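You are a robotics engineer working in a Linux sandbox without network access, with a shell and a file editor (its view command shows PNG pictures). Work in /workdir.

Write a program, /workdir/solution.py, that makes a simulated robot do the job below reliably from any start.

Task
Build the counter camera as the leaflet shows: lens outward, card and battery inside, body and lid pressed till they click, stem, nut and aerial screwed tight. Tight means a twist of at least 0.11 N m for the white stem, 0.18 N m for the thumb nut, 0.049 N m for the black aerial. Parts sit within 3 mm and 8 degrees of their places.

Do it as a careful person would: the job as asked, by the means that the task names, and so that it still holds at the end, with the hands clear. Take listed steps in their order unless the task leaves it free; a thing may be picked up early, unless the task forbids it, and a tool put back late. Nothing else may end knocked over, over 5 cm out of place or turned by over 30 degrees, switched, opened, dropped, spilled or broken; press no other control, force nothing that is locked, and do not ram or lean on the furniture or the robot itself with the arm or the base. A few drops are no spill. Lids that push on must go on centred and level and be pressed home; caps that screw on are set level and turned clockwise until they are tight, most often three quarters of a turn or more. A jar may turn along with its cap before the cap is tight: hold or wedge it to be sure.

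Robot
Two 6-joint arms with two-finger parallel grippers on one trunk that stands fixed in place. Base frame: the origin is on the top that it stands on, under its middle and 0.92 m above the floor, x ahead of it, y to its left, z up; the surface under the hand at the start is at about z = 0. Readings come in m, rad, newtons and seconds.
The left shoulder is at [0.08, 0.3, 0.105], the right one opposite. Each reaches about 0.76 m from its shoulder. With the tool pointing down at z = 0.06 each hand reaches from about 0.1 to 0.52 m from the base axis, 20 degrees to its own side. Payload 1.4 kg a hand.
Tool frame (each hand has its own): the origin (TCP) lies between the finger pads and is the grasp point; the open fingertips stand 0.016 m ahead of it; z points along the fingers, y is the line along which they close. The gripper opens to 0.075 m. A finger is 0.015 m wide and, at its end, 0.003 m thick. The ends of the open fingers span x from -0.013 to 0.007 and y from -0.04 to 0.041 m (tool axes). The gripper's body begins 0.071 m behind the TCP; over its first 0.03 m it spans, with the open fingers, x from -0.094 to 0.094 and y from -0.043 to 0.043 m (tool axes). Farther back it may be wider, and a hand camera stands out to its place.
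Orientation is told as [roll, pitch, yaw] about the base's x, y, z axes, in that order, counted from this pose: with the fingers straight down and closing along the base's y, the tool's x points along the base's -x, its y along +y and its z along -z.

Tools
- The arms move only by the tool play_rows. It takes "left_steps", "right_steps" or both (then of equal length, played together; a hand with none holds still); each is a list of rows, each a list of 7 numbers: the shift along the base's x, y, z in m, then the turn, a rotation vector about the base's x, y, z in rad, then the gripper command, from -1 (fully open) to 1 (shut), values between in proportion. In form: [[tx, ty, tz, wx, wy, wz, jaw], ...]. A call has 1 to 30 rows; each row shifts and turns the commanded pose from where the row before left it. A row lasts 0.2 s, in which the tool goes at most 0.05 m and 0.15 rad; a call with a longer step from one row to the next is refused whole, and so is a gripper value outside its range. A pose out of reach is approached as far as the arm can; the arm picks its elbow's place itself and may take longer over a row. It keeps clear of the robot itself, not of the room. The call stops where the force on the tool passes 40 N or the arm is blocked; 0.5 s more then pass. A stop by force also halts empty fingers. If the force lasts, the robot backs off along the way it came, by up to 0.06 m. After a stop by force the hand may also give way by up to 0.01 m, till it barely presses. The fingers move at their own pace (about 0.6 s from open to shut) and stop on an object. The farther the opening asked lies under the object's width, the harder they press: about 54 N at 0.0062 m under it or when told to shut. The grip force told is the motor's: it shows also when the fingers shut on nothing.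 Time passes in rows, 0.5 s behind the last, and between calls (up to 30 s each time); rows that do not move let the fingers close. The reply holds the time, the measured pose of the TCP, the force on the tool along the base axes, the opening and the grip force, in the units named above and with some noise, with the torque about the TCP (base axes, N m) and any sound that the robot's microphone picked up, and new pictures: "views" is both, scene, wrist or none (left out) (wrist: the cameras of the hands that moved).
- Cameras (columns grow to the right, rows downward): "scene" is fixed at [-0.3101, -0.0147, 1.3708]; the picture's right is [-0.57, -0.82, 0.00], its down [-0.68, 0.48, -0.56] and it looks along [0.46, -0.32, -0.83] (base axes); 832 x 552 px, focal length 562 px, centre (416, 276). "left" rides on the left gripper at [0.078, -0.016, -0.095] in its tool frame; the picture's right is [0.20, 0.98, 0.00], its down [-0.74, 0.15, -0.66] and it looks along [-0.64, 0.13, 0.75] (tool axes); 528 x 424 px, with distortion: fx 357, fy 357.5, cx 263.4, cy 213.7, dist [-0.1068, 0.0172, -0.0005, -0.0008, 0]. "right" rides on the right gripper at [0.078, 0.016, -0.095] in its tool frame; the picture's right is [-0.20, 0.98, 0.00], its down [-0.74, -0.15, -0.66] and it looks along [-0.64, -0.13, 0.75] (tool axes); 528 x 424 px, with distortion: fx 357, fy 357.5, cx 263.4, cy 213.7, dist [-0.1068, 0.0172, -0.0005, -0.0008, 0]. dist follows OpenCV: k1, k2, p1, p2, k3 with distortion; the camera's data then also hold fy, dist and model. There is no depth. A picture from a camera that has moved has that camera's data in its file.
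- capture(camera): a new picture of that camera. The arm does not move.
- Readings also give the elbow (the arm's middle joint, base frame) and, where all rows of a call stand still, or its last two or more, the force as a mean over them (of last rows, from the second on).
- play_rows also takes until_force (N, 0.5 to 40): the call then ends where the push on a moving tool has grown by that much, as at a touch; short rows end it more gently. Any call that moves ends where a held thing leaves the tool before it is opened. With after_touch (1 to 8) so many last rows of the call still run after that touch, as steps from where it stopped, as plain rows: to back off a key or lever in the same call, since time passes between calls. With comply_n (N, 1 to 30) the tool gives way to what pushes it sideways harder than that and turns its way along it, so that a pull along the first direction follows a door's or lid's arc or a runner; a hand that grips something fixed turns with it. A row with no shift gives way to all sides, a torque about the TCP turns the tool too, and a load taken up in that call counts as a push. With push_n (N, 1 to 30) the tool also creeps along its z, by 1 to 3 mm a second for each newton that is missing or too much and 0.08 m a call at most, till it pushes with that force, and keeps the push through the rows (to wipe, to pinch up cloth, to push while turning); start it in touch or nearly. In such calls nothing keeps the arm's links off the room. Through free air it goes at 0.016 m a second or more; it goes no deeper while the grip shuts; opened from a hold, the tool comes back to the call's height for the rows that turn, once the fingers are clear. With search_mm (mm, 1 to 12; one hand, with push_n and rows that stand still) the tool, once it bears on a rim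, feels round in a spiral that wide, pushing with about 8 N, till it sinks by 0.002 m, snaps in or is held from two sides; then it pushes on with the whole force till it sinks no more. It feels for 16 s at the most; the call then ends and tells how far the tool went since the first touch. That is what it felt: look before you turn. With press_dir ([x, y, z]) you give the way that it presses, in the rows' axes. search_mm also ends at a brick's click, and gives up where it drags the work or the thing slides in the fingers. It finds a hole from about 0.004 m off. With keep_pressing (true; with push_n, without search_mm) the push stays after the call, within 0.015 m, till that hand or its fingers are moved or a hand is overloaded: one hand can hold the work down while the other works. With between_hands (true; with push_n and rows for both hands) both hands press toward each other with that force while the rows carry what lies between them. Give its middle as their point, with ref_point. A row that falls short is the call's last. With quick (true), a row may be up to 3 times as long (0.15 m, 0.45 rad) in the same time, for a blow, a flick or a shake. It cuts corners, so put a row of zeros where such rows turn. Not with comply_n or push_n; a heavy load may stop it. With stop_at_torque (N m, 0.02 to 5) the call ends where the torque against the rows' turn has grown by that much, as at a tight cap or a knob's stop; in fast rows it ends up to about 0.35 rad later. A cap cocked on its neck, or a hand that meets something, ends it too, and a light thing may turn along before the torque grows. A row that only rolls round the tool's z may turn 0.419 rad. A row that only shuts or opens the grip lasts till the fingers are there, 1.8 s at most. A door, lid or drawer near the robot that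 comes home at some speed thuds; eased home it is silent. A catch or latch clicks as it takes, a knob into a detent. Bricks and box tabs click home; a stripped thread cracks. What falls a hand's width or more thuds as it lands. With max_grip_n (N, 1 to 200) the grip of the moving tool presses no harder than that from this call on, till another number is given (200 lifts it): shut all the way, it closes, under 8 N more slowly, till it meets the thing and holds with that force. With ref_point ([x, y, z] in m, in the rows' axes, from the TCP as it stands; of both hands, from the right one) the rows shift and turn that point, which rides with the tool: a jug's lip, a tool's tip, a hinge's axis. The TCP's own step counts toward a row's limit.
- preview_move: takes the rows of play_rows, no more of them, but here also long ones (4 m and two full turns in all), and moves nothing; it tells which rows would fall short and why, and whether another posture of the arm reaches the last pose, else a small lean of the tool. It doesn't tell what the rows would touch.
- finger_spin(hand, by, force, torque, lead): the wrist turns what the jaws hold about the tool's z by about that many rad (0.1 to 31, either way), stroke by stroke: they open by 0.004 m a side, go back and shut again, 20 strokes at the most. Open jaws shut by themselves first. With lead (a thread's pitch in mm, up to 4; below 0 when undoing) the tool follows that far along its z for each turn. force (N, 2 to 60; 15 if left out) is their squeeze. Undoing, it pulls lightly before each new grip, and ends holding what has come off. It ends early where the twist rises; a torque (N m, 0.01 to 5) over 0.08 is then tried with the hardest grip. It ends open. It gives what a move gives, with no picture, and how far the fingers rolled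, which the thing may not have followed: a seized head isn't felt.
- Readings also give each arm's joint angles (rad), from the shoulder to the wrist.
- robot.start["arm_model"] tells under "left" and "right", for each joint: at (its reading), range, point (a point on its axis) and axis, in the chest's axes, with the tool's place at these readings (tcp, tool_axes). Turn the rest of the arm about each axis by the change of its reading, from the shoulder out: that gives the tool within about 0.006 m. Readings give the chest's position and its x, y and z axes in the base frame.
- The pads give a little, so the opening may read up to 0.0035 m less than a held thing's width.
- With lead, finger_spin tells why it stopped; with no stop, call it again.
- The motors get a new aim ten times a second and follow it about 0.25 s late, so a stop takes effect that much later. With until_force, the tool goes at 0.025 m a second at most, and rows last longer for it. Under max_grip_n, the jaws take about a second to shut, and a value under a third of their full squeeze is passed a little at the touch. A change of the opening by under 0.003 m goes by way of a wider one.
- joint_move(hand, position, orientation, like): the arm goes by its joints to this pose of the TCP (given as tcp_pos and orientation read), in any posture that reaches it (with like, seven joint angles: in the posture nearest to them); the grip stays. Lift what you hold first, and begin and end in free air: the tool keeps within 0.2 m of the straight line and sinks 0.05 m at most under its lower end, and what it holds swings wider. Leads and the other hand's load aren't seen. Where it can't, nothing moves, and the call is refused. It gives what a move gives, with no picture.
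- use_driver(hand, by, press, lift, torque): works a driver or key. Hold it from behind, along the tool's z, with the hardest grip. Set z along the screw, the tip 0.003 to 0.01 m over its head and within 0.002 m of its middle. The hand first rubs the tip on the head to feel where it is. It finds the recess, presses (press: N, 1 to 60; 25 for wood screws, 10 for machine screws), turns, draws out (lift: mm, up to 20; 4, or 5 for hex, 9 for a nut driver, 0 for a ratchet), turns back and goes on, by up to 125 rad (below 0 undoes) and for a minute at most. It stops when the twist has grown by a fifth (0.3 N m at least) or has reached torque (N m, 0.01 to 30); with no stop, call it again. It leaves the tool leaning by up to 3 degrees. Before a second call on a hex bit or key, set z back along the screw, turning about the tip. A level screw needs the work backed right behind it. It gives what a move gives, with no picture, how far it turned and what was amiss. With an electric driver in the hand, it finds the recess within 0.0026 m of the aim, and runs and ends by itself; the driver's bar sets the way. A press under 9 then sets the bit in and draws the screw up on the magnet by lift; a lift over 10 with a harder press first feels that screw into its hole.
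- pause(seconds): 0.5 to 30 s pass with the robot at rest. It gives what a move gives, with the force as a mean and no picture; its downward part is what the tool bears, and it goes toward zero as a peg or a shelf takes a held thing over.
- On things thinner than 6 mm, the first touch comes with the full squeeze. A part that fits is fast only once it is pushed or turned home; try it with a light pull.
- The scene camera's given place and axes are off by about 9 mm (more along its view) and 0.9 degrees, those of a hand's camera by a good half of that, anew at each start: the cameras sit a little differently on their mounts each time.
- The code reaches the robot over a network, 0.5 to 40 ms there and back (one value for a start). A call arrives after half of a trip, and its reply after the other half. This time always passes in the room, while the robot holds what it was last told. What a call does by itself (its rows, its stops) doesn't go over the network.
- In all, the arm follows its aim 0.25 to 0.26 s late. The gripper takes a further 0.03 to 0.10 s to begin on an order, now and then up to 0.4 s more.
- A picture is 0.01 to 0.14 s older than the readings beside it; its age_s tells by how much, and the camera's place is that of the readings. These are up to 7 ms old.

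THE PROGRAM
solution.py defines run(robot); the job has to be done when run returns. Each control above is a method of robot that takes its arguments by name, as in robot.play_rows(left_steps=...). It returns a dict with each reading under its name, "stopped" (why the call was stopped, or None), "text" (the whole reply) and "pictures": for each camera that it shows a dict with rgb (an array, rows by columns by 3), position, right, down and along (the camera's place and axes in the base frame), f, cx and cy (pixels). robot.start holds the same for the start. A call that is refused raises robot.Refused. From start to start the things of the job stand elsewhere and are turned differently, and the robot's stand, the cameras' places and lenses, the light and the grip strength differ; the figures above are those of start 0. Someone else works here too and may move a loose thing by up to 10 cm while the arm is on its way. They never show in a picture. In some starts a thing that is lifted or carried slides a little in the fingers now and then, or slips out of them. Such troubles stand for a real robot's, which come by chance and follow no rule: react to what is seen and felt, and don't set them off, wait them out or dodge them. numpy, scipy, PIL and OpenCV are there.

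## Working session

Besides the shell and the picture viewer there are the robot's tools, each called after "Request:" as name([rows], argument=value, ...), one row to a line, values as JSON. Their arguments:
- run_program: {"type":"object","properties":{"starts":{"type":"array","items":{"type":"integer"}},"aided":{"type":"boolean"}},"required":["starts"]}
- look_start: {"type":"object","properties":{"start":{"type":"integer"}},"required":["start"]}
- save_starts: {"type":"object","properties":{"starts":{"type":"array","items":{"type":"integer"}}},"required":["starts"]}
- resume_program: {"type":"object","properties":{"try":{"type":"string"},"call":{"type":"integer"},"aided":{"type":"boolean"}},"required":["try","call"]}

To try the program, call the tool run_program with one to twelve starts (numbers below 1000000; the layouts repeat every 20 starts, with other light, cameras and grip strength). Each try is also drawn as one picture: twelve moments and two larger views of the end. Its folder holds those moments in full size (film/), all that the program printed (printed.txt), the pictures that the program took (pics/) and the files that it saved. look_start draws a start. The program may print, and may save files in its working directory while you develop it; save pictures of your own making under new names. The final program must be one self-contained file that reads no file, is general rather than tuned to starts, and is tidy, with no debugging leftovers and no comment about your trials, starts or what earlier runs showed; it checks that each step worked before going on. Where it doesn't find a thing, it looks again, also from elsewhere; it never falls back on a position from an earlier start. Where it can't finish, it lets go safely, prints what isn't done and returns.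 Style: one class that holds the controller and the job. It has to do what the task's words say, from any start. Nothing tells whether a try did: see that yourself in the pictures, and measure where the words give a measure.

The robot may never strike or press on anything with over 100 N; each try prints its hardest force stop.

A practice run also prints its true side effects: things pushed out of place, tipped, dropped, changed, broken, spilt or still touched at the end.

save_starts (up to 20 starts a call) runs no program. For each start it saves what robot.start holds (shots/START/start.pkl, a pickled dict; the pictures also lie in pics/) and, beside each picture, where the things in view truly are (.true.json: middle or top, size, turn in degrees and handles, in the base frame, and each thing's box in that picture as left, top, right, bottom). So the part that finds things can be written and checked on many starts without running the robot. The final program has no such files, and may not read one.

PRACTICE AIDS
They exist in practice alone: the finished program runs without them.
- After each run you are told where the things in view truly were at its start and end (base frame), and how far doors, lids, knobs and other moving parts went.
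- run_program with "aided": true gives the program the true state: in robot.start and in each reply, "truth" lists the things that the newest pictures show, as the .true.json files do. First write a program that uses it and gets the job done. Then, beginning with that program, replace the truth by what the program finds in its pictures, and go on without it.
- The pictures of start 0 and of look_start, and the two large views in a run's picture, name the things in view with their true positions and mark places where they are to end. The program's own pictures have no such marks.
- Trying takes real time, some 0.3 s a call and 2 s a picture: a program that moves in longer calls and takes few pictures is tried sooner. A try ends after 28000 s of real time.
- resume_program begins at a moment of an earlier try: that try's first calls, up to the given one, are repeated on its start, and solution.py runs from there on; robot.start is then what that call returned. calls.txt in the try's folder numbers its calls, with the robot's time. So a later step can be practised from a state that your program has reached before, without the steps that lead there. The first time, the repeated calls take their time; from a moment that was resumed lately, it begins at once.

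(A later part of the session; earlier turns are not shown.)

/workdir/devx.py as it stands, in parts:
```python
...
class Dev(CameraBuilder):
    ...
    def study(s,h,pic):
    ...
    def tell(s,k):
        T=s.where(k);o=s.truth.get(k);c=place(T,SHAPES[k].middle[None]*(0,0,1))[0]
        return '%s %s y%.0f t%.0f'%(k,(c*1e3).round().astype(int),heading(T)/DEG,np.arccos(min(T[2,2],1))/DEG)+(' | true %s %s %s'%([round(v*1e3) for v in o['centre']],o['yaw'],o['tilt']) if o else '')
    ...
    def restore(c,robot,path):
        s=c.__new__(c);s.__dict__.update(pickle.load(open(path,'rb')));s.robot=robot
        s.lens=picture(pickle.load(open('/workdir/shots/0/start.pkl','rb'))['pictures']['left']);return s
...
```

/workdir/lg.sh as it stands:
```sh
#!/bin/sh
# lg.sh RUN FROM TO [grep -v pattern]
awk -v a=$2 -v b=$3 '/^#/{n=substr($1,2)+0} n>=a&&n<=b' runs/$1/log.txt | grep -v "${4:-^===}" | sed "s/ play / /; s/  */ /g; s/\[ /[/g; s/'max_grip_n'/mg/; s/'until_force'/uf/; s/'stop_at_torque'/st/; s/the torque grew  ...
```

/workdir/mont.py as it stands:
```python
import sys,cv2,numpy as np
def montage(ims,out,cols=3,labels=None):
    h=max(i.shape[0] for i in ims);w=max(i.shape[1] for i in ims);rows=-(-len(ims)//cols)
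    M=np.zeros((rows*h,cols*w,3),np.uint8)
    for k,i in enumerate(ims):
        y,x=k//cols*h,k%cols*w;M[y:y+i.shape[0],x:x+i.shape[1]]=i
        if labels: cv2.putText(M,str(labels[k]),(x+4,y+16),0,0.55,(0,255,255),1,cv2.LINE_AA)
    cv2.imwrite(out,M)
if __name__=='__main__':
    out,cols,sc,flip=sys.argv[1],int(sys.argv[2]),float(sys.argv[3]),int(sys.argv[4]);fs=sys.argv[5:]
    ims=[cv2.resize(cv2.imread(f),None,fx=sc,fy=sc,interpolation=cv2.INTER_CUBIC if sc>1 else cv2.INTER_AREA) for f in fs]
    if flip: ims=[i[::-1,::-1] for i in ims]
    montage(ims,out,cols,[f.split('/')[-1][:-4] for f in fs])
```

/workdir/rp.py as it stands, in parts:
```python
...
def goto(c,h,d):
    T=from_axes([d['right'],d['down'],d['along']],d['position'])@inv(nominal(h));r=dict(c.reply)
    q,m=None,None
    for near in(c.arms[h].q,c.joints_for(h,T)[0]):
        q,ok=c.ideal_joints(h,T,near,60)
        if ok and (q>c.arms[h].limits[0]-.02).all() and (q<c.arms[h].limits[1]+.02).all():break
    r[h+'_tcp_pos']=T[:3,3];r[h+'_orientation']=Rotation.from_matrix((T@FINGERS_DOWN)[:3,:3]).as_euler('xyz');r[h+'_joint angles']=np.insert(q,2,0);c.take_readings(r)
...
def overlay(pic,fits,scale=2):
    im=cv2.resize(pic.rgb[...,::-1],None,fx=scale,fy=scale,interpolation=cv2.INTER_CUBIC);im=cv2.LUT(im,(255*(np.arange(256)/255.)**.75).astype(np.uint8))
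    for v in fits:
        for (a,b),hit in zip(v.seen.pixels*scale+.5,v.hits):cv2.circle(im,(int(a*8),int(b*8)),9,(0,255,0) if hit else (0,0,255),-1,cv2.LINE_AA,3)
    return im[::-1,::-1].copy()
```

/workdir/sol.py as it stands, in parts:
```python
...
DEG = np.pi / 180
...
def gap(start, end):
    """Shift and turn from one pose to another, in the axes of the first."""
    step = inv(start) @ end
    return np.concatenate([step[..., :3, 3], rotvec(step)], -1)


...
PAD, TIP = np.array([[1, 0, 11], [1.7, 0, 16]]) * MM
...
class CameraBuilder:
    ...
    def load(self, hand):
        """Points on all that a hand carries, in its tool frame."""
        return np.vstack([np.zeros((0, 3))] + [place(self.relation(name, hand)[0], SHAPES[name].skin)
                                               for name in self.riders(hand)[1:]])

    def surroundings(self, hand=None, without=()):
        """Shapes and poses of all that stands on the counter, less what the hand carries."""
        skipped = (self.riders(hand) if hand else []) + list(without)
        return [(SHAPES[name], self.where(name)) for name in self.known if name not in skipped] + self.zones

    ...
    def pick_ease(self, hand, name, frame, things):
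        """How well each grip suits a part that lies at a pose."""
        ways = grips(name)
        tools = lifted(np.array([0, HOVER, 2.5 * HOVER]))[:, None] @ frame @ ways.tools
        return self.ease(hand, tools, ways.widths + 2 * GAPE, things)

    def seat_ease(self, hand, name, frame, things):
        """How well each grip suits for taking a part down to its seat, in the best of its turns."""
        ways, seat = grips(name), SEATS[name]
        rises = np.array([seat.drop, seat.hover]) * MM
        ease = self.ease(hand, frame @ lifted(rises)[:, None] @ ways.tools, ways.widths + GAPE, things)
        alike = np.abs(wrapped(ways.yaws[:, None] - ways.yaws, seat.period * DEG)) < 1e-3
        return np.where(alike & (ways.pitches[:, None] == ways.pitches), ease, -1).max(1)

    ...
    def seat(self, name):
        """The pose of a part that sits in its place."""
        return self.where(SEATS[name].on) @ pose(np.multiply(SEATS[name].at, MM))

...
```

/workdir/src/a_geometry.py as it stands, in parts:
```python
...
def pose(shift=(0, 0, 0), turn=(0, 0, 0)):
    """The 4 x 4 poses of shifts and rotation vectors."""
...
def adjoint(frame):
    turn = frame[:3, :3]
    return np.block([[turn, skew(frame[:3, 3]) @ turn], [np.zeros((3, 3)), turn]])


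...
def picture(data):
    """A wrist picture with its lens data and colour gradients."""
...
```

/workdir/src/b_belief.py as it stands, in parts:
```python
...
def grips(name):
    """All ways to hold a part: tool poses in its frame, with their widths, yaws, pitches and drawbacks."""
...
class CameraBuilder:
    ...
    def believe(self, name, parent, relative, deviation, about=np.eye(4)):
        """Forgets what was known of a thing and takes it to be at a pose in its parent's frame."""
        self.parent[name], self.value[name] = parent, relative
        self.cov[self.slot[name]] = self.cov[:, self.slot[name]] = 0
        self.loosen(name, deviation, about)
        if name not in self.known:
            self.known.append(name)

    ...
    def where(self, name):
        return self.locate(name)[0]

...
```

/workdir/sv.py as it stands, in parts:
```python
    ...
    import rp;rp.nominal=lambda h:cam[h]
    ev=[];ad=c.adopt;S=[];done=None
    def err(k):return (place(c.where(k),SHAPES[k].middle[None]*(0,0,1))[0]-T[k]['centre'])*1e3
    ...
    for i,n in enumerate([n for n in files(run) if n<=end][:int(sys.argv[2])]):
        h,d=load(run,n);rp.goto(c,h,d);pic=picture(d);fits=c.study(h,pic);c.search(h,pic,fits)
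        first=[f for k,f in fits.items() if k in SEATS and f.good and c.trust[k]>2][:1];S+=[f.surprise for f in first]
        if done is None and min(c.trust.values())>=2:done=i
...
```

```bash
cd /workdir && cat >> sv.py <<'E'
    if os.environ.get('V'):
        for h in SIDE:
            print('  ',h,'base',gap(pose(c.arms[h].points[0]),c.value[h,'base'])*1e3,'off',c.value[h,'joints'][:6]*1e3,'give',c.value[h,'joints'][6:10]*1e3,'cam',gap(cam[h],c.value[h,'camera'])*1e3)
            sd=np.sqrt(c.cov.diagonal())*1e3;print('      sd',sd[c.slot[h,'base']],sd[c.slot[h,'joints']][:10],sd[c.slot[h,'camera']])
E
export OMP_NUM_THREADS=1 V=1; (python3 sv.py sol 45 019_start30  > /tmp/a1 2>&1 & python3 sv.py sol 45 019_start32 > /tmp/a2 2>&1; wait); cat /tmp/a1 /tmp/a2; python3 - <<'E'
import pickle
for s in(0,30,32,28):
    st=pickle.load(open(f'/workdir/shots/{s}/start.pkl','rb'));print(s,st['chest position'],st['arm_model']['left']['point'][:2],[round(st['pictures']['left'][k],1) for k in('f','fy','cx','cy')],st['pictures']['left']['dist'])
E
```

```text
019_start30 n45 done@None t55 mean [-16.4  -3.3  -0.3] spread 1.1 surp [2.4 5.4] 8:body ['lid', 'leaflet']
   left base [ -4.    2.7  -2.4   1.2 -10.6  -1.5] off [  2.9  -3.3   0.4  38.7 -14.5  22.2] give [0.4 1.  4.4 9. ] cam [ 3.6  6.2  3.6  3.5  4.4 -5.7]
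      sd [4.6 4.1 1.7 2.1 2.  6.9] [7.7 2.8 8.  6.2 1.7 1.8 0.3 1.2 2.2 2.9] [0.1 0.1 0.1 0.7 0.8 0.9]
   right base [  5.7  -3.1  -2.3  -4.3 -11.3  -1.7] off [-1.1 -4.8 10.6 78.3  6.7 47.8] give [ 0.8  1.6  7.5 15. ] cam [-3.4  2.1 -4.6  7.8 -4.9  9.9]
      sd [4.7 4.1 1.7 2.7 2.6 6.9] [7.7 4.4 8.2 6.1 2.  1.9 0.3 1.2 2.1 2.5] [0.1 0.1 0.1 0.7 0.9 1.1]
019_start32 n45 done@35 t33 mean [-11.3  -1.6  -0.6] spread 0.9 surp [2.1 5. ] 2:body 10:leaf 12:boar(BAD d10 y179 m0.73) []
   left base [  4.3  -1.1  -2.2   1.9 -15.2   0.9] off [  0.9  -0.9   9.1  48.   -9.  -11.1] give [ 0.7  1.9  7.2 16.1] cam [ 2.8  4.   9.2  7.5  3.  -3.6]
      sd [4.6 4.  1.6 2.1 2.1 6.9] [7.7 3.5 7.9 5.7 1.9 1.6 0.3 1.1 1.8 3.1] [0.1 0.  0.1 0.7 0.7 0.8]
   right base [-3.5  1.  -1.3 -2.8 -7.8  3.9] off [  6.7  -9.8   1.6  25.8  27.7 -50.9] give [ 1.3  0.8  6.5 14.9] cam [ 1.7  4.9 -8.9 -2.8  5.6 15.4]
      sd [4.6 4.  1.9 3.  3.6 6.9] [7.7 4.9 8.5 7.  2.3 2.5 0.3 1.3 2.5 2.9] [0.1 0.1 0.1 1.  1.1 1.3]
0 [0.0003, 0.0, 0.1048] [[0.06, 0.3, -0.0409], [0.08, 0.2998, 0.0]] [357.0, 357.5, 263.4, 213.7] [-0.1068  0.0172 -0.0005 -0.0008  0.    ]
30 [0.0, 0.0, 0.1051] [[0.06, 0.3, -0.0409], [0.08, 0.2998, 0.0]] [357.0, 357.5, 263.4, 213.7] [-0.1068  0.0172 -0.0005 -0.0008  0.    ]
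32 [-0.0002, -0.0, 0.105] [[0.06, 0.3, -0.0409], [0.08, 0.2998, 0.0]] [357.0, 357.5, 263.4, 213.7] [-0.1068  0.0172 -0.0005 -0.0008  0.    ]
28 [-0.0, -0.0001, 0.1051] [[0.06, 0.3, -0.0409], [0.08, 0.2998, 0.0]] [357.0, 357.5, 263.4, 213.7] [-0.1068  0.0172 -0.0005 -0.0008  0.    ]
```

```bash
cd /workdir && grep ADOPT runs/019_start30/log.txt | head -8 | cut -c1-100; grep ADOPT runs/019_start32/log.txt | head -6 | cut -c1-100; sed -i 's/^        h,d=load(run,n);rp.goto/        h,d=load(run,n);d["f"]*=FS;d["fy"]*=FS;rp.goto/; s/^PER=/FS=float(os.environ.get("FS",1))\nPER=/' sv.py; sed -i "s/S+=\[f.surprise for f in first\]/S+=[f.surprise for f in first];A+=[min(f.surprise,15) for k,f in fits.items() if k in SEATS and f.good]/; s/S=\[\];done=None/S=[];A=[];done=None/; s/'surp',/'all %.2f'%np.mean(A),'surp',/" sv.py; export OMP_NUM_THREADS=1; for fs in 0.99 1.0 1.01; do (FS=$fs python3 sv.py sol 30 019_start30  > /tmp/a1 2>&1 & FS=$fs python3 sv.py sol 30 019_start32 > /tmp/a2 2>&1; wait); echo $fs; cat /tmp/a1 /tmp/a2; done
```

```text
ADOPT 8 stem [355 320  58] y-112 t1 | true [361, 323, 59] -99.0 0 merit 0.75
ADOPT 10 aerial [342 260  52] y-130 t0 | true [352, 263, 52] -99.0 0 merit 0.91
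ADOPT 12 foot [281 108  17] y-0 t0 | true [289, 112, 17] -89.0 0 merit 0.82
ADOPT 12 arm [195 274  17] y-19 t7 | true [204, 278, 18] -19.0 8 merit 0.91
ADOPT 12 battery [223 -34  28] y-57 t0 | true [230, -29, 29] 122.0 0 merit 0.88
ADOPT 12 nut [381  67   7] y78 t0 | true [388, 71, 8] 159.0 0 merit 0.88
ADOPT 14 block [ 212 -143   10] y-86 t0 | true [220, -139, 10] -86.0 0 merit 0.91
ADOPT 14 card [ 185 -145   25] y98 t0 | true [194, -141, 24] -86.0 0 merit 0.73
ADOPT 8 stem [457 247  58] y-116 t1 | true [460, 243, 59] -87.0 0 merit 0.73
ADOPT 8 aerial [462 184  50] y155 t1 | true [463, 183, 52] -87.0 0 merit 0.82
ADOPT 10 arm [350 218  16] y175 t2 | true [361, 221, 15] 174.0 0 merit 0.81
ADOPT 12 block [172 -72  10] y-90 t0 | true [184, -70, 10] -90.0 0 merit 0.75
ADOPT 12 body [ 455 -117   36] y96 t0 | true [471, -118, 36] 97.0 0 merit 0.83
ADOPT 12 lid [136  80  12] y-180 t0 | true [151, 81, 12] 180.0 0 merit 0.91
0.99
019_start30 n30 done@None t40 mean [-15.7  -4.3  -0.1] spread 1.7 all 2.63 surp [2.7 5.3] 0:leaf 8:body ['lid']
019_start32 n30 done@19 t25 mean [-11.   -2.3  -0.4] spread 1.1 all 2.70 surp [3.1 5.8] 2:body 10:leaf 12:boar(BAD d10 y179 m0.73) ['board']
1.0
019_start30 n30 done@None t43 mean [-16.6  -3.7  -0.3] spread 1.3 all 2.34 surp [2.6 5.5] 8:body ['lid', 'leaflet']
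019_start32 n30 done@None t28 mean [-11.1  -2.   -0.4] spread 1.2 all 2.18 surp [2.2 4.9] 2:body 10:leaf 12:boar(BAD d10 y179 m0.73) ['board']
1.01
019_start30 n30 done@None t46 mean [-17.1  -3.   -0.2] spread 1.1 all 2.52 surp [2.  6.5] 8:body 24:leaf ['lid']
019_start32 n30 done@None t29 mean [-10.8  -1.8  -0.5] spread 111.0 all 2.12 surp [1.7 4.8] 2:body 10:leaf 12:boar(BAD d11 y179 m0.76) 20:card(BAD d347 y85 m0.70) ['card', 'board']
```

```bash
cd /workdir && cat >> rp.py <<'E'
def convert(c):
    A=np.eye(len(c.cov))
    for k,v in c.value.items():
        if v.ndim==2:A[c.slot[k],c.slot[k]]=adjoint(v)
    c.cov=A@c.cov@A.T;return c
E
cat > t6.py <<'E'
from rp import *
from mont import montage
run='019_start28';c=convert(Dev.restore(None,f'runs/{run}/snap_battery.pkl'));c.pics=False
import devx;devx.say=print
for n in(480,483):
    h,d=load(run,n);c.reply['right_width']=.0503;goto(c,h,d);c.study(h,picture(d))
g=grips('battery');k=np.flatnonzero((abs(g.yaws-90*DEG)<.01)&(abs(g.pitches-30*DEG)<.01))[0]
c.believe('battery','right',inv(g.tools[k]),(3,1,3,20,50,50),g.tools[k]@pose(PAD));c.arms['right'].holds='battery';c.reply['right_width']=.0336
ims=[]
for n in(489,491,492,497,498,503,504,513,514,519,520):
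    h,d=load(run,n);goto(c,h,d);pic=picture(d);c.n=n;f=c.study(h,pic);print('     ',gap(c.seat('battery'),c.where('battery'))*1e3,'wob',c.value['right','joints'][10:]*1e3)
    if n in(489,492,497,498):ims.append(overlay(pic,f.values())[350:,200:950])
montage(ims,'v/m.png',2)
E
OMP_NUM_THREADS=1 python3 t6.py
```

```text
#478   look r righ:100/92/0 body:24/95/7 arm:71/56/64! boar:295/68/0 batt:65/98/3 foot:113/77/5 stem:42/95/0 nut:33/66/6 aeri:74/92/4
#478   look r righ:100/91/0 body:12/91/1 lid:29/100/2 arm:49/55/7! boar:280/60/5 batt:65/95/1 foot:95/77/3 stem:50/90/0 nut:16/68/1! aeri:81/85/2
#489   look r body:124/95/4 batt:51/98/1w
      [  2.6 -12.7  67.   42.1   0.1   5.7] wob [ 2.8 -0.2 -0.5 -1.1 -2.4  0.9]
#491   look r body:126/94/1 batt:51/98/0
      [  2.6 -12.4  66.8  38.9   0.5   5.2] wob [ 3.3  0.3 -0.4 -1.5 -2.3  1. ]
#492   look l left:106/90/0 body:211/86/4 arm:61/76/6 boar:11/84/0 batt:61/97/1 foot:82/74/0 card:22/94/0 nut:51/89/3 stem:38/70/0 bloc:62/83/5 lid:74/96/0
      [  2.6 -12.4  66.8  39.9  -2.7   9.4] wob [ 3.6  0.2 -0.4 -1.5 -1.9  0.6]
#497   look r body:173/87/15 batt:51/98/0
      [ -1.6 -12.2  44.8 202.8 -34.4   7.9] wob [ 4.2 -1.5 -3.8 -2.8 -4.8  1.3]
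#498   look l left:106/91/0 body:199/84/0 arm:49/77/1 boar:11/92/0 batt:55/97/0w foot:80/72/0 card:22/95/0 nut:51/87/1 stem:38/73/0 bloc:39/79/0 lid:77/92/0
      [ -2.2 -12.6  46.4 241.  -34.7   3.8] wob [ 4.2 -1.5 -3.9 -2.7 -4.8  1.3]
#503   look r body:176/90/13 batt:57/94/14
      [ -1.2 -11.   44.9 118.3  -9.3  12.4] wob [ 5.6 -2.8 -4.6 -2.4 -6.5  1.8]
#504   look l left:106/91/0 body:198/83/0 arm:59/82/1 boar:11/92/0 batt:54/98/5 foot:80/79/0 card:22/93/0 nut:51/89/1 stem:38/76/0 bloc:38/81/0 lid:77/91/0
      [ -1.4 -11.6  45.3 121.4  -8.4  12.6] wob [ 5.4 -3.6 -5.  -1.2 -6.5  2. ]
SLID 513 battery [  -1.3   -5.3    0.3 -118.8   31.3   -9.3]
#513   look r body:145/88/11 batt:56/98/1w
      [  1.3  -7.6  46.3  67.9  10.1 -27.7] wob [ 0.3 -1.6 -2.   0.  -2.5  2.3]
#514   look l left:106/91/0 body:198/86/0 arm:56/76/1 boar:11/82/0 batt:56/97/3 foot:81/75/3 card:22/89/0 nut:52/86/0 stem:38/76/0 bloc:36/78/1 lid:76/91/1
      [  1.6  -6.4  46.   79.8   7.5 -25.4] wob [ 0.2 -1.4 -1.9 -0.4 -2.6  2.1]
#519   look r body:132/89/10 batt:56/97/0
      [  1.2  -7.7  46.4 174.8  -0.3  -3. ] wob [ 3.4 -1.3 -2.1 -0.6 -4.9  3.4]
#520   look l left:106/92/0 body:198/83/0 arm:58/77/0 boar:11/87/0 batt:56/99/0 foot:81/73/0 card:22/90/0 nut:52/86/0 stem:38/76/0 bloc:37/78/0 lid:76/91/0
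      [  1.3  -7.5  46.4 178.   -0.9  -3.8] wob [ 3.5 -1.3 -2.  -0.9 -5.   3.3]
```

View /workdir/v/m.png

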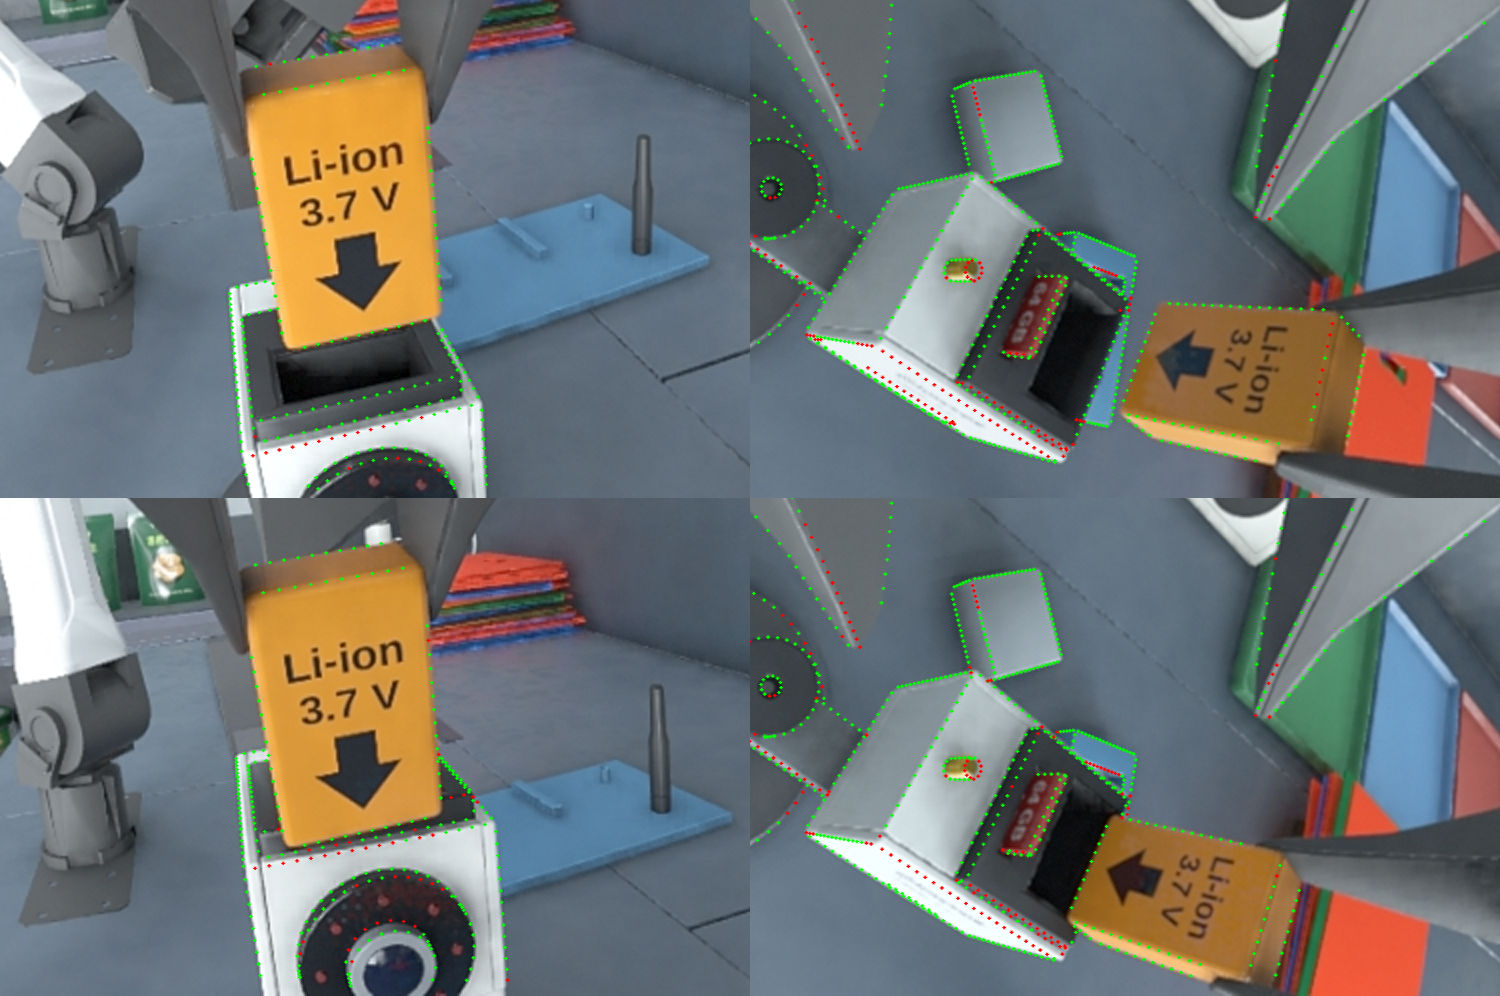

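```bash
cd /workdir && for r in runs/019_start*; do echo -n "$r: "; grep FEEL $r/log.txt | awk '{print $3}' | uniq -c | awk '{printf "%s:%s ",$2,$1}'; echo -n " | "; grep "^bearing" $r/log.txt | tr '\n' ' '; grep "^DONE \(arm\|nut\|body\)" $r/log.txt | sed 's/.*DONE \([a-z]*\) .*\] \(y-*[0-9]*\) t.*/\2/' | tr '\n' ' '; echo; done; grep "FEEL.* arm\|SLID.* arm" runs/019_start30/log.txt | cut -c1-120; cat > t6.py <<'E'
from rp import *
c=convert(Dev.restore(None,'runs/019_start30/snap_arm.pkl'))
lying = {name: {hand: c.pick_ease(hand, name, c.where(name), c.surroundings(without=[name])) for hand in SIDE} for name in SEATS if name not in ('stem', 'nut')}
for k in lying:print(c.tell(k))
for b in np.arange(18)*20*DEG:
    frames = {'foot': pose(c.where('foot')[:3, 3], b * Z)};stand=c.surroundings(without=SEATS);o=[]
    for name, seat in SEATS.items():
        frames[name] = frames[seat.on] @ pose(np.multiply(seat.at, MM))
        if name not in ('stem', 'nut'):
            later = list(SEATS)[list(SEATS).index(name) + 1:]
            things = stand + [(SHAPES[other], c.where(other)) for other in later]
            seated = {hand: c.seat_ease(hand, name, frames[name], things) for hand in SIDE}
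            aside = norm(c.where(name)[:2, 3] - frames['arm'][:2, 3] + .03 * frames['arm'][:2, 1])
            o.append('%s %.1f/%.1f/%d'%(name[:3],max(np.minimum(seated[h],lying[name][h]).max() for h in SIDE),max(e.max() for e in seated.values()),aside*1e3))
        stand = stand + [(SHAPES[name], frames[name])]
    print(round(b/DEG),*o)
E
OMP_NUM_THREADS=1 python3 t6.py
```

```text
runs/019_start28: stem:1 arm:1 nut:1 body:1 card:2 battery:8 lid:2  | bearing 20 y0 y10 y-3 
runs/019_start29: stem:1 arm:1 nut:1 body:1 card:1 battery:1 lid:2 aerial:1  | bearing 120 y122 y124 y114 
runs/019_start30: stem:2 arm:12 nut:1 body:1  | bearing -180 y-147 y-150 y-154 
runs/019_start31: stem:1 arm:1 nut:5  | bearing -80 y-82 
runs/019_start32: stem:1 arm:1 nut:2 body:2 card:1 battery:1 lid:1 aerial:2  | bearing -160 y-154 y-161 y-162 
runs/019_start33:  | 
runs/019_start34: stem:1  | bearing -160 
runs/019_start35: stem:1 arm:2 nut:1 body:1 card:2 battery:1 lid:1 aerial:1  | bearing 100 y106 y103 y102 
FEEL 305 arm [ 0.7  0.3 29.3 -2.3  0.7  1.7] False 3 -> [ 1.5  1.4 25. ]
FEEL 321 arm [-0.   0.3 28.  -2.7  5.9  0.6] False 3 -> [ 0.5  0.3 24.8]
FEEL 338 arm [-0.   0.5 28.9 -1.4 -0.6  1.6] False 3 -> [ 0.9  1.4 25.2]
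FEEL 348 arm [ 0.  -0.9 30.   0.3 -1.2 -0.1] False 3 -> [ 1.1  0.2 25.1]
FEEL 365 arm [ 0.8  0.4 28.9 -3.1  3.6  2.2] False 3 -> [ 3.1  0.7 24.7]
FEEL 376 arm [-1.   0.6 29.3 -0.5 -0.9  2.3] False 3 -> [-1.1  1.  24.7]
FEEL 386 arm [ 0.8 -0.5 30.3  2.3 -5.9  5.8] False 3 -> [ 3.4 -0.3 25.4]
FEEL 406 arm [ 0.2 -0.  29.6  4.3 -0.2 -1.9] False 3 -> [ 0.3  1.1 25.7]
FEEL 424 arm [-0.1 -0.2 28.8 -0.8  1.2  0.5] False 3 -> [ 0.2  0.9 25.6]
FEEL 439 arm [ 0.2  1.7 28.6 -2.7 -1.   1.1] False 3 -> [ 0.7  1.6 25.8]
FEEL 449 arm [ -1.3  -0.6  30.6   0.5  -1.3 -16.8] False 3 -> [ 0.5 -1.  24.9]
FEEL 462 arm [  0.8  -0.3  29.5  -6.3  -0.9 -13.2] True 1 -> [ 1.3  0.4 22.6]
arm [191 277  17] y-20 t8 | true [204, 278, 18] -19.0 8
body [400 -44  37] y171 t0 | true [414, -41, 36] 172.0 0
card [ 179 -144   24] y-87 t3 | true [194, -141, 24] -86.0 0
battery [215 -32  28] y-57 t0 | true [230, -29, 29] 122.0 0
lid [130 -48  11] y-138 t0 | true [145, -45, 12] 42.0 0
aerial [338 260  52] y-130 t0 | true [352, 263, 52] -99.0 0
0 arm 1.0/1.0/257 bod -0.6/1.0/147 car 0.6/0.6/202 bat 0.6/0.6/89 lid 0.5/1.0/167 aer 1.0/1.0/233
20 arm 1.0/1.0/262 bod -1.0/1.0/129 car 0.6/0.6/219 bat 0.6/0.6/111 lid 0.1/1.0/192 aer 1.0/1.0/223
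40 arm 1.0/1.0/261 bod -1.0/1.0/123 car 0.6/0.6/242 bat 0.6/0.6/136 lid -1.0/1.0/218 aer 1.0/1.0/208
60 arm 1.0/1.0/253 bod -1.0/1.0/130 car 0.6/0.6/268 bat 0.6/0.6/162 lid -1.0/1.0/242 aer 1.0/1.0/187
80 arm 1.0/1.0/240 bod -1.0/1.0/149 car 0.0/0.6/293 bat 0.6/0.6/184 lid -0.1/1.0/262 aer 1.0/1.0/164
100 arm 0.7/1.0/221 bod 1.0/1.0/173 car 0.6/0.6/314 bat 0.6/0.6/203 lid 0.6/1.0/277 aer 1.0/1.0/138
120 arm 0.4/1.0/198 bod 1.0/1.0/199 car 0.6/0.6/331 bat 0.6/0.6/217 lid 0.9/1.0/286 aer 1.0/1.0/113
140 arm 0.6/1.0/172 bod 1.0/1.0/223 car 0.6/0.6/341 bat 0.6/0.6/225 lid 0.9/1.0/288 aer 1.0/1.0/95
160 arm 1.0/1.0/147 bod 1.0/1.0/244 car 0.6/0.6/344 bat 0.6/0.6/227 lid 0.9/1.0/284 aer 1.0/1.0/89
180 arm 1.0/1.0/126 bod 1.0/1.0/259 car 0.6/0.6/340 bat 0.6/0.6/223 lid 0.9/1.0/273 aer 1.0/1.0/99
200 arm 1.0/1.0/114 bod 1.0/1.0/268 car 0.3/0.6/330 bat 0.3/0.3/213 lid 0.2/0.9/257 aer 1.0/1.0/119
220 arm 1.0/1.0/117 bod 1.0/1.0/271 car -0.2/0.6/313 bat 0.6/0.6/198 lid -0.6/1.0/235 aer 1.0/1.0/145
240 arm 1.0/1.0/132 bod 1.0/1.0/268 car 0.4/0.6/291 bat 0.6/0.6/178 lid -0.6/1.0/210 aer 1.0/1.0/170
260 arm 1.0/1.0/155 bod 1.0/1.0/258 car 0.6/0.6/266 bat 0.2/0.2/154 lid 0.3/0.8/185 aer 1.0/1.0/193
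280 arm 1.0/1.0/181 bod 0.5/0.5/242 car 0.6/0.6/241 bat 0.6/0.6/128 lid 0.9/1.0/161 aer 1.0/1.0/212
300 arm 1.0/1.0/206 bod -0.2/0.7/221 car 0.6/0.6/218 bat 0.6/0.6/103 lid 0.9/1.0/145 aer 1.0/1.0/226
320 arm 1.0/1.0/228 bod -0.4/1.0/197 car 0.6/0.6/201 bat 0.6/0.6/84 lid 0.9/1.0/140 aer 1.0/1.0/235
340 arm 1.0/1.0/245 bod -0.4/1.0/171 car 0.6/0.6/196 bat 0.6/0.6/79 lid 0.9/1.0/148 aer 1.0/1.0/237
```

```bash
cd /workdir && W=170 ./lg.sh 019_start30 290 325; cd runs/019_start30; python3 - <<'E'
import sys;sys.path.insert(0,'/workdir')
import cv2,glob
from mont import montage
fs=[f for f in sorted(glob.glob('ov_3[12]*.jpg'))][:8];print(fs)
montage([cv2.imread(f) for f in fs[2:4]],'/workdir/v/m.png',2)
E
```

```text
#290 look l left:105/94/0 arm:89/98/1 boar:129/52/10!
#291 l n1 [205.5 317.4 26 ] F[0 0 2] M0.01 w41.9 g0 
#292 l n1 [205.2 317.6 25.5] F[0 -0 0] M-0.04 w24.9 g40 {mg: 40} 
#293 l n4 [204.1 318.4 57.4] F[-1 -1 -1] M0.01 w24.9 g40 
#294 l n26 [275.7 112.4 160.7] F[-0 2 -2] M-0.02 w24.9 g41 
#295 look l arm:72/93/0w body:280/81/0 leaf:59/98/4 bloc:65/92/0 lid:87/95/4 batt:71/99/1 nut:18/73/0 card:26/79/3
#296 r n13 [219.4 19 179.1] F[0 1 0] M-0.01 w75.0 g0 
#297 look l arm:72/87/0 body:282/82/0 leaf:59/98/2 bloc:64/92/1 lid:87/97/0 batt:71/99/0 nut:18/80/0 card:26/68/1
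#298 look r righ:105/88/0 body:61/87/0 arm:112/97/1 leaf:122/100/13 stem:52/84/3 aeri:30/95/3
#299 l n6 [273.6 109.1 139.4] F[2 -2 1] M-0.01 w24.9 g40 
#300 look l arm:72/91/0 body:260/83/0 leaf:36/97/6 bloc:49/89/0 lid:87/94/0 batt:71/99/0 nut:36/88/1 card:26/83/1
#301 look r righ:105/90/0 body:61/89/0 arm:106/85/3 leaf:123/99/10 stem:52/76/0 aeri:29/91/1
#302 l n1 [271.9 109 134.6] F[0 -0 0] M0.01 w24.9 g41 
#303 l n1 [273.2 109.4 134.6] F[-2 0 -1] M-0.05 w24.9 g41 
#304 look l arm:72/91/0 body:257/83/1 leaf:39/94/2 bloc:45/94/0 lid:87/94/0 batt:71/98/0 nut:39/82/2 card:26/87/2
#305 look r righ:105/91/0 body:61/91/0 arm:86/90/1 leaf:124/98/3 stem:52/67/0 aeri:30/90/1
#306 l n4 [272.8 109 131.8] F[0 0 3] M-0.02 w24.9 g41 
#307 l n2 [271.9 108.4 131.5] F[-0 1 4] M0.00 w24.9 g40 
#308 l n2 [271.5 108 131.2] F[-1 2 6] M-0.03 w24.9 g40 
FEEL 305 arm [0.7 0.3 29.3 -2.3 0.7 1.7] False 3 -> [1.5 1.4 25 ]
#309 l n3 [271.4 108.9 134.8] F[-3 2 -3] M-0.04 w24.9 g40 
#310 look l arm:72/90/0 body:257/85/2 leaf:36/100/5 bloc:49/92/0 lid:87/94/0 batt:71/98/0 nut:38/87/2 card:26/87/0
#311 look r righ:105/90/0 body:61/90/1 arm:95/85/1 leaf:123/98/2 stem:52/73/0 aeri:31/88/0
#312 l n1 [272.3 110.1 135.9] F[1 -1 0] M-0.02 w24.9 g40 
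#313 l n1 [272 109.7 135.4] F[-0 0 -0] M-0.02 w24.9 g41 
#314 l n1 [272 109.7 135.3] F[0 1 -0] M0.00 w24.9 g40 
#315 look l arm:72/92/0 body:257/81/0 leaf:40/92/3 bloc:47/93/0 lid:87/96/0 batt:71/97/0 nut:39/83/1 card:26/85/1
#316 look r righ:105/90/0 body:61/90/1 arm:100/88/1 leaf:123/98/1 stem:52/83/0 aeri:31/88/0
#317 l n1 [271.8 110.2 135 ] F[-1 1 0] M0.01 w24.9 g40 
#318 l n1 [273 108.9 135.1] F[2 0 1] M-0.02 w24.9 g41 
#319 l n1 [272.5 109.7 133.7] F[1 -1 0] M-0.01 w24.9 g41 
#320 look l arm:72/89/0 body:252/84/0 leaf:36/94/1 bloc:46/90/0 lid:87/94/0 batt:71/98/0 nut:38/84/1 card:26/83/1
#321 look r righ:105/89/0 body:61/92/0 arm:109/90/1 leaf:123/98/0 stem:52/82/0 aeri:31/92/0
#322 l n4 [271.9 109.6 131.5] F[1 -0 4] M0.01 w24.9 g40 
#323 l n2 [271.8 109.8 131.3] F[-3 2 3] M0.04 w24.9 g40 
#324 l n1 [271.5 109.6 131.1] F[-2 2 5] M0.06 w24.9 g41 
FEEL 321 arm [-0 0.3 28 -2.7 5.9 0.6] False 3 -> [0.5 0.3 24.8]
#325 l n3 [271.2 110.2 135.7] F[-1 0 -1] M0.00 w24.9 g40 
['ov_310.jpg', 'ov_311.jpg', 'ov_315.jpg', 'ov_316.jpg', 'ov_320.jpg', 'ov_321.jpg', 'ov_326.jpg', 'ov_327.jpg']
```

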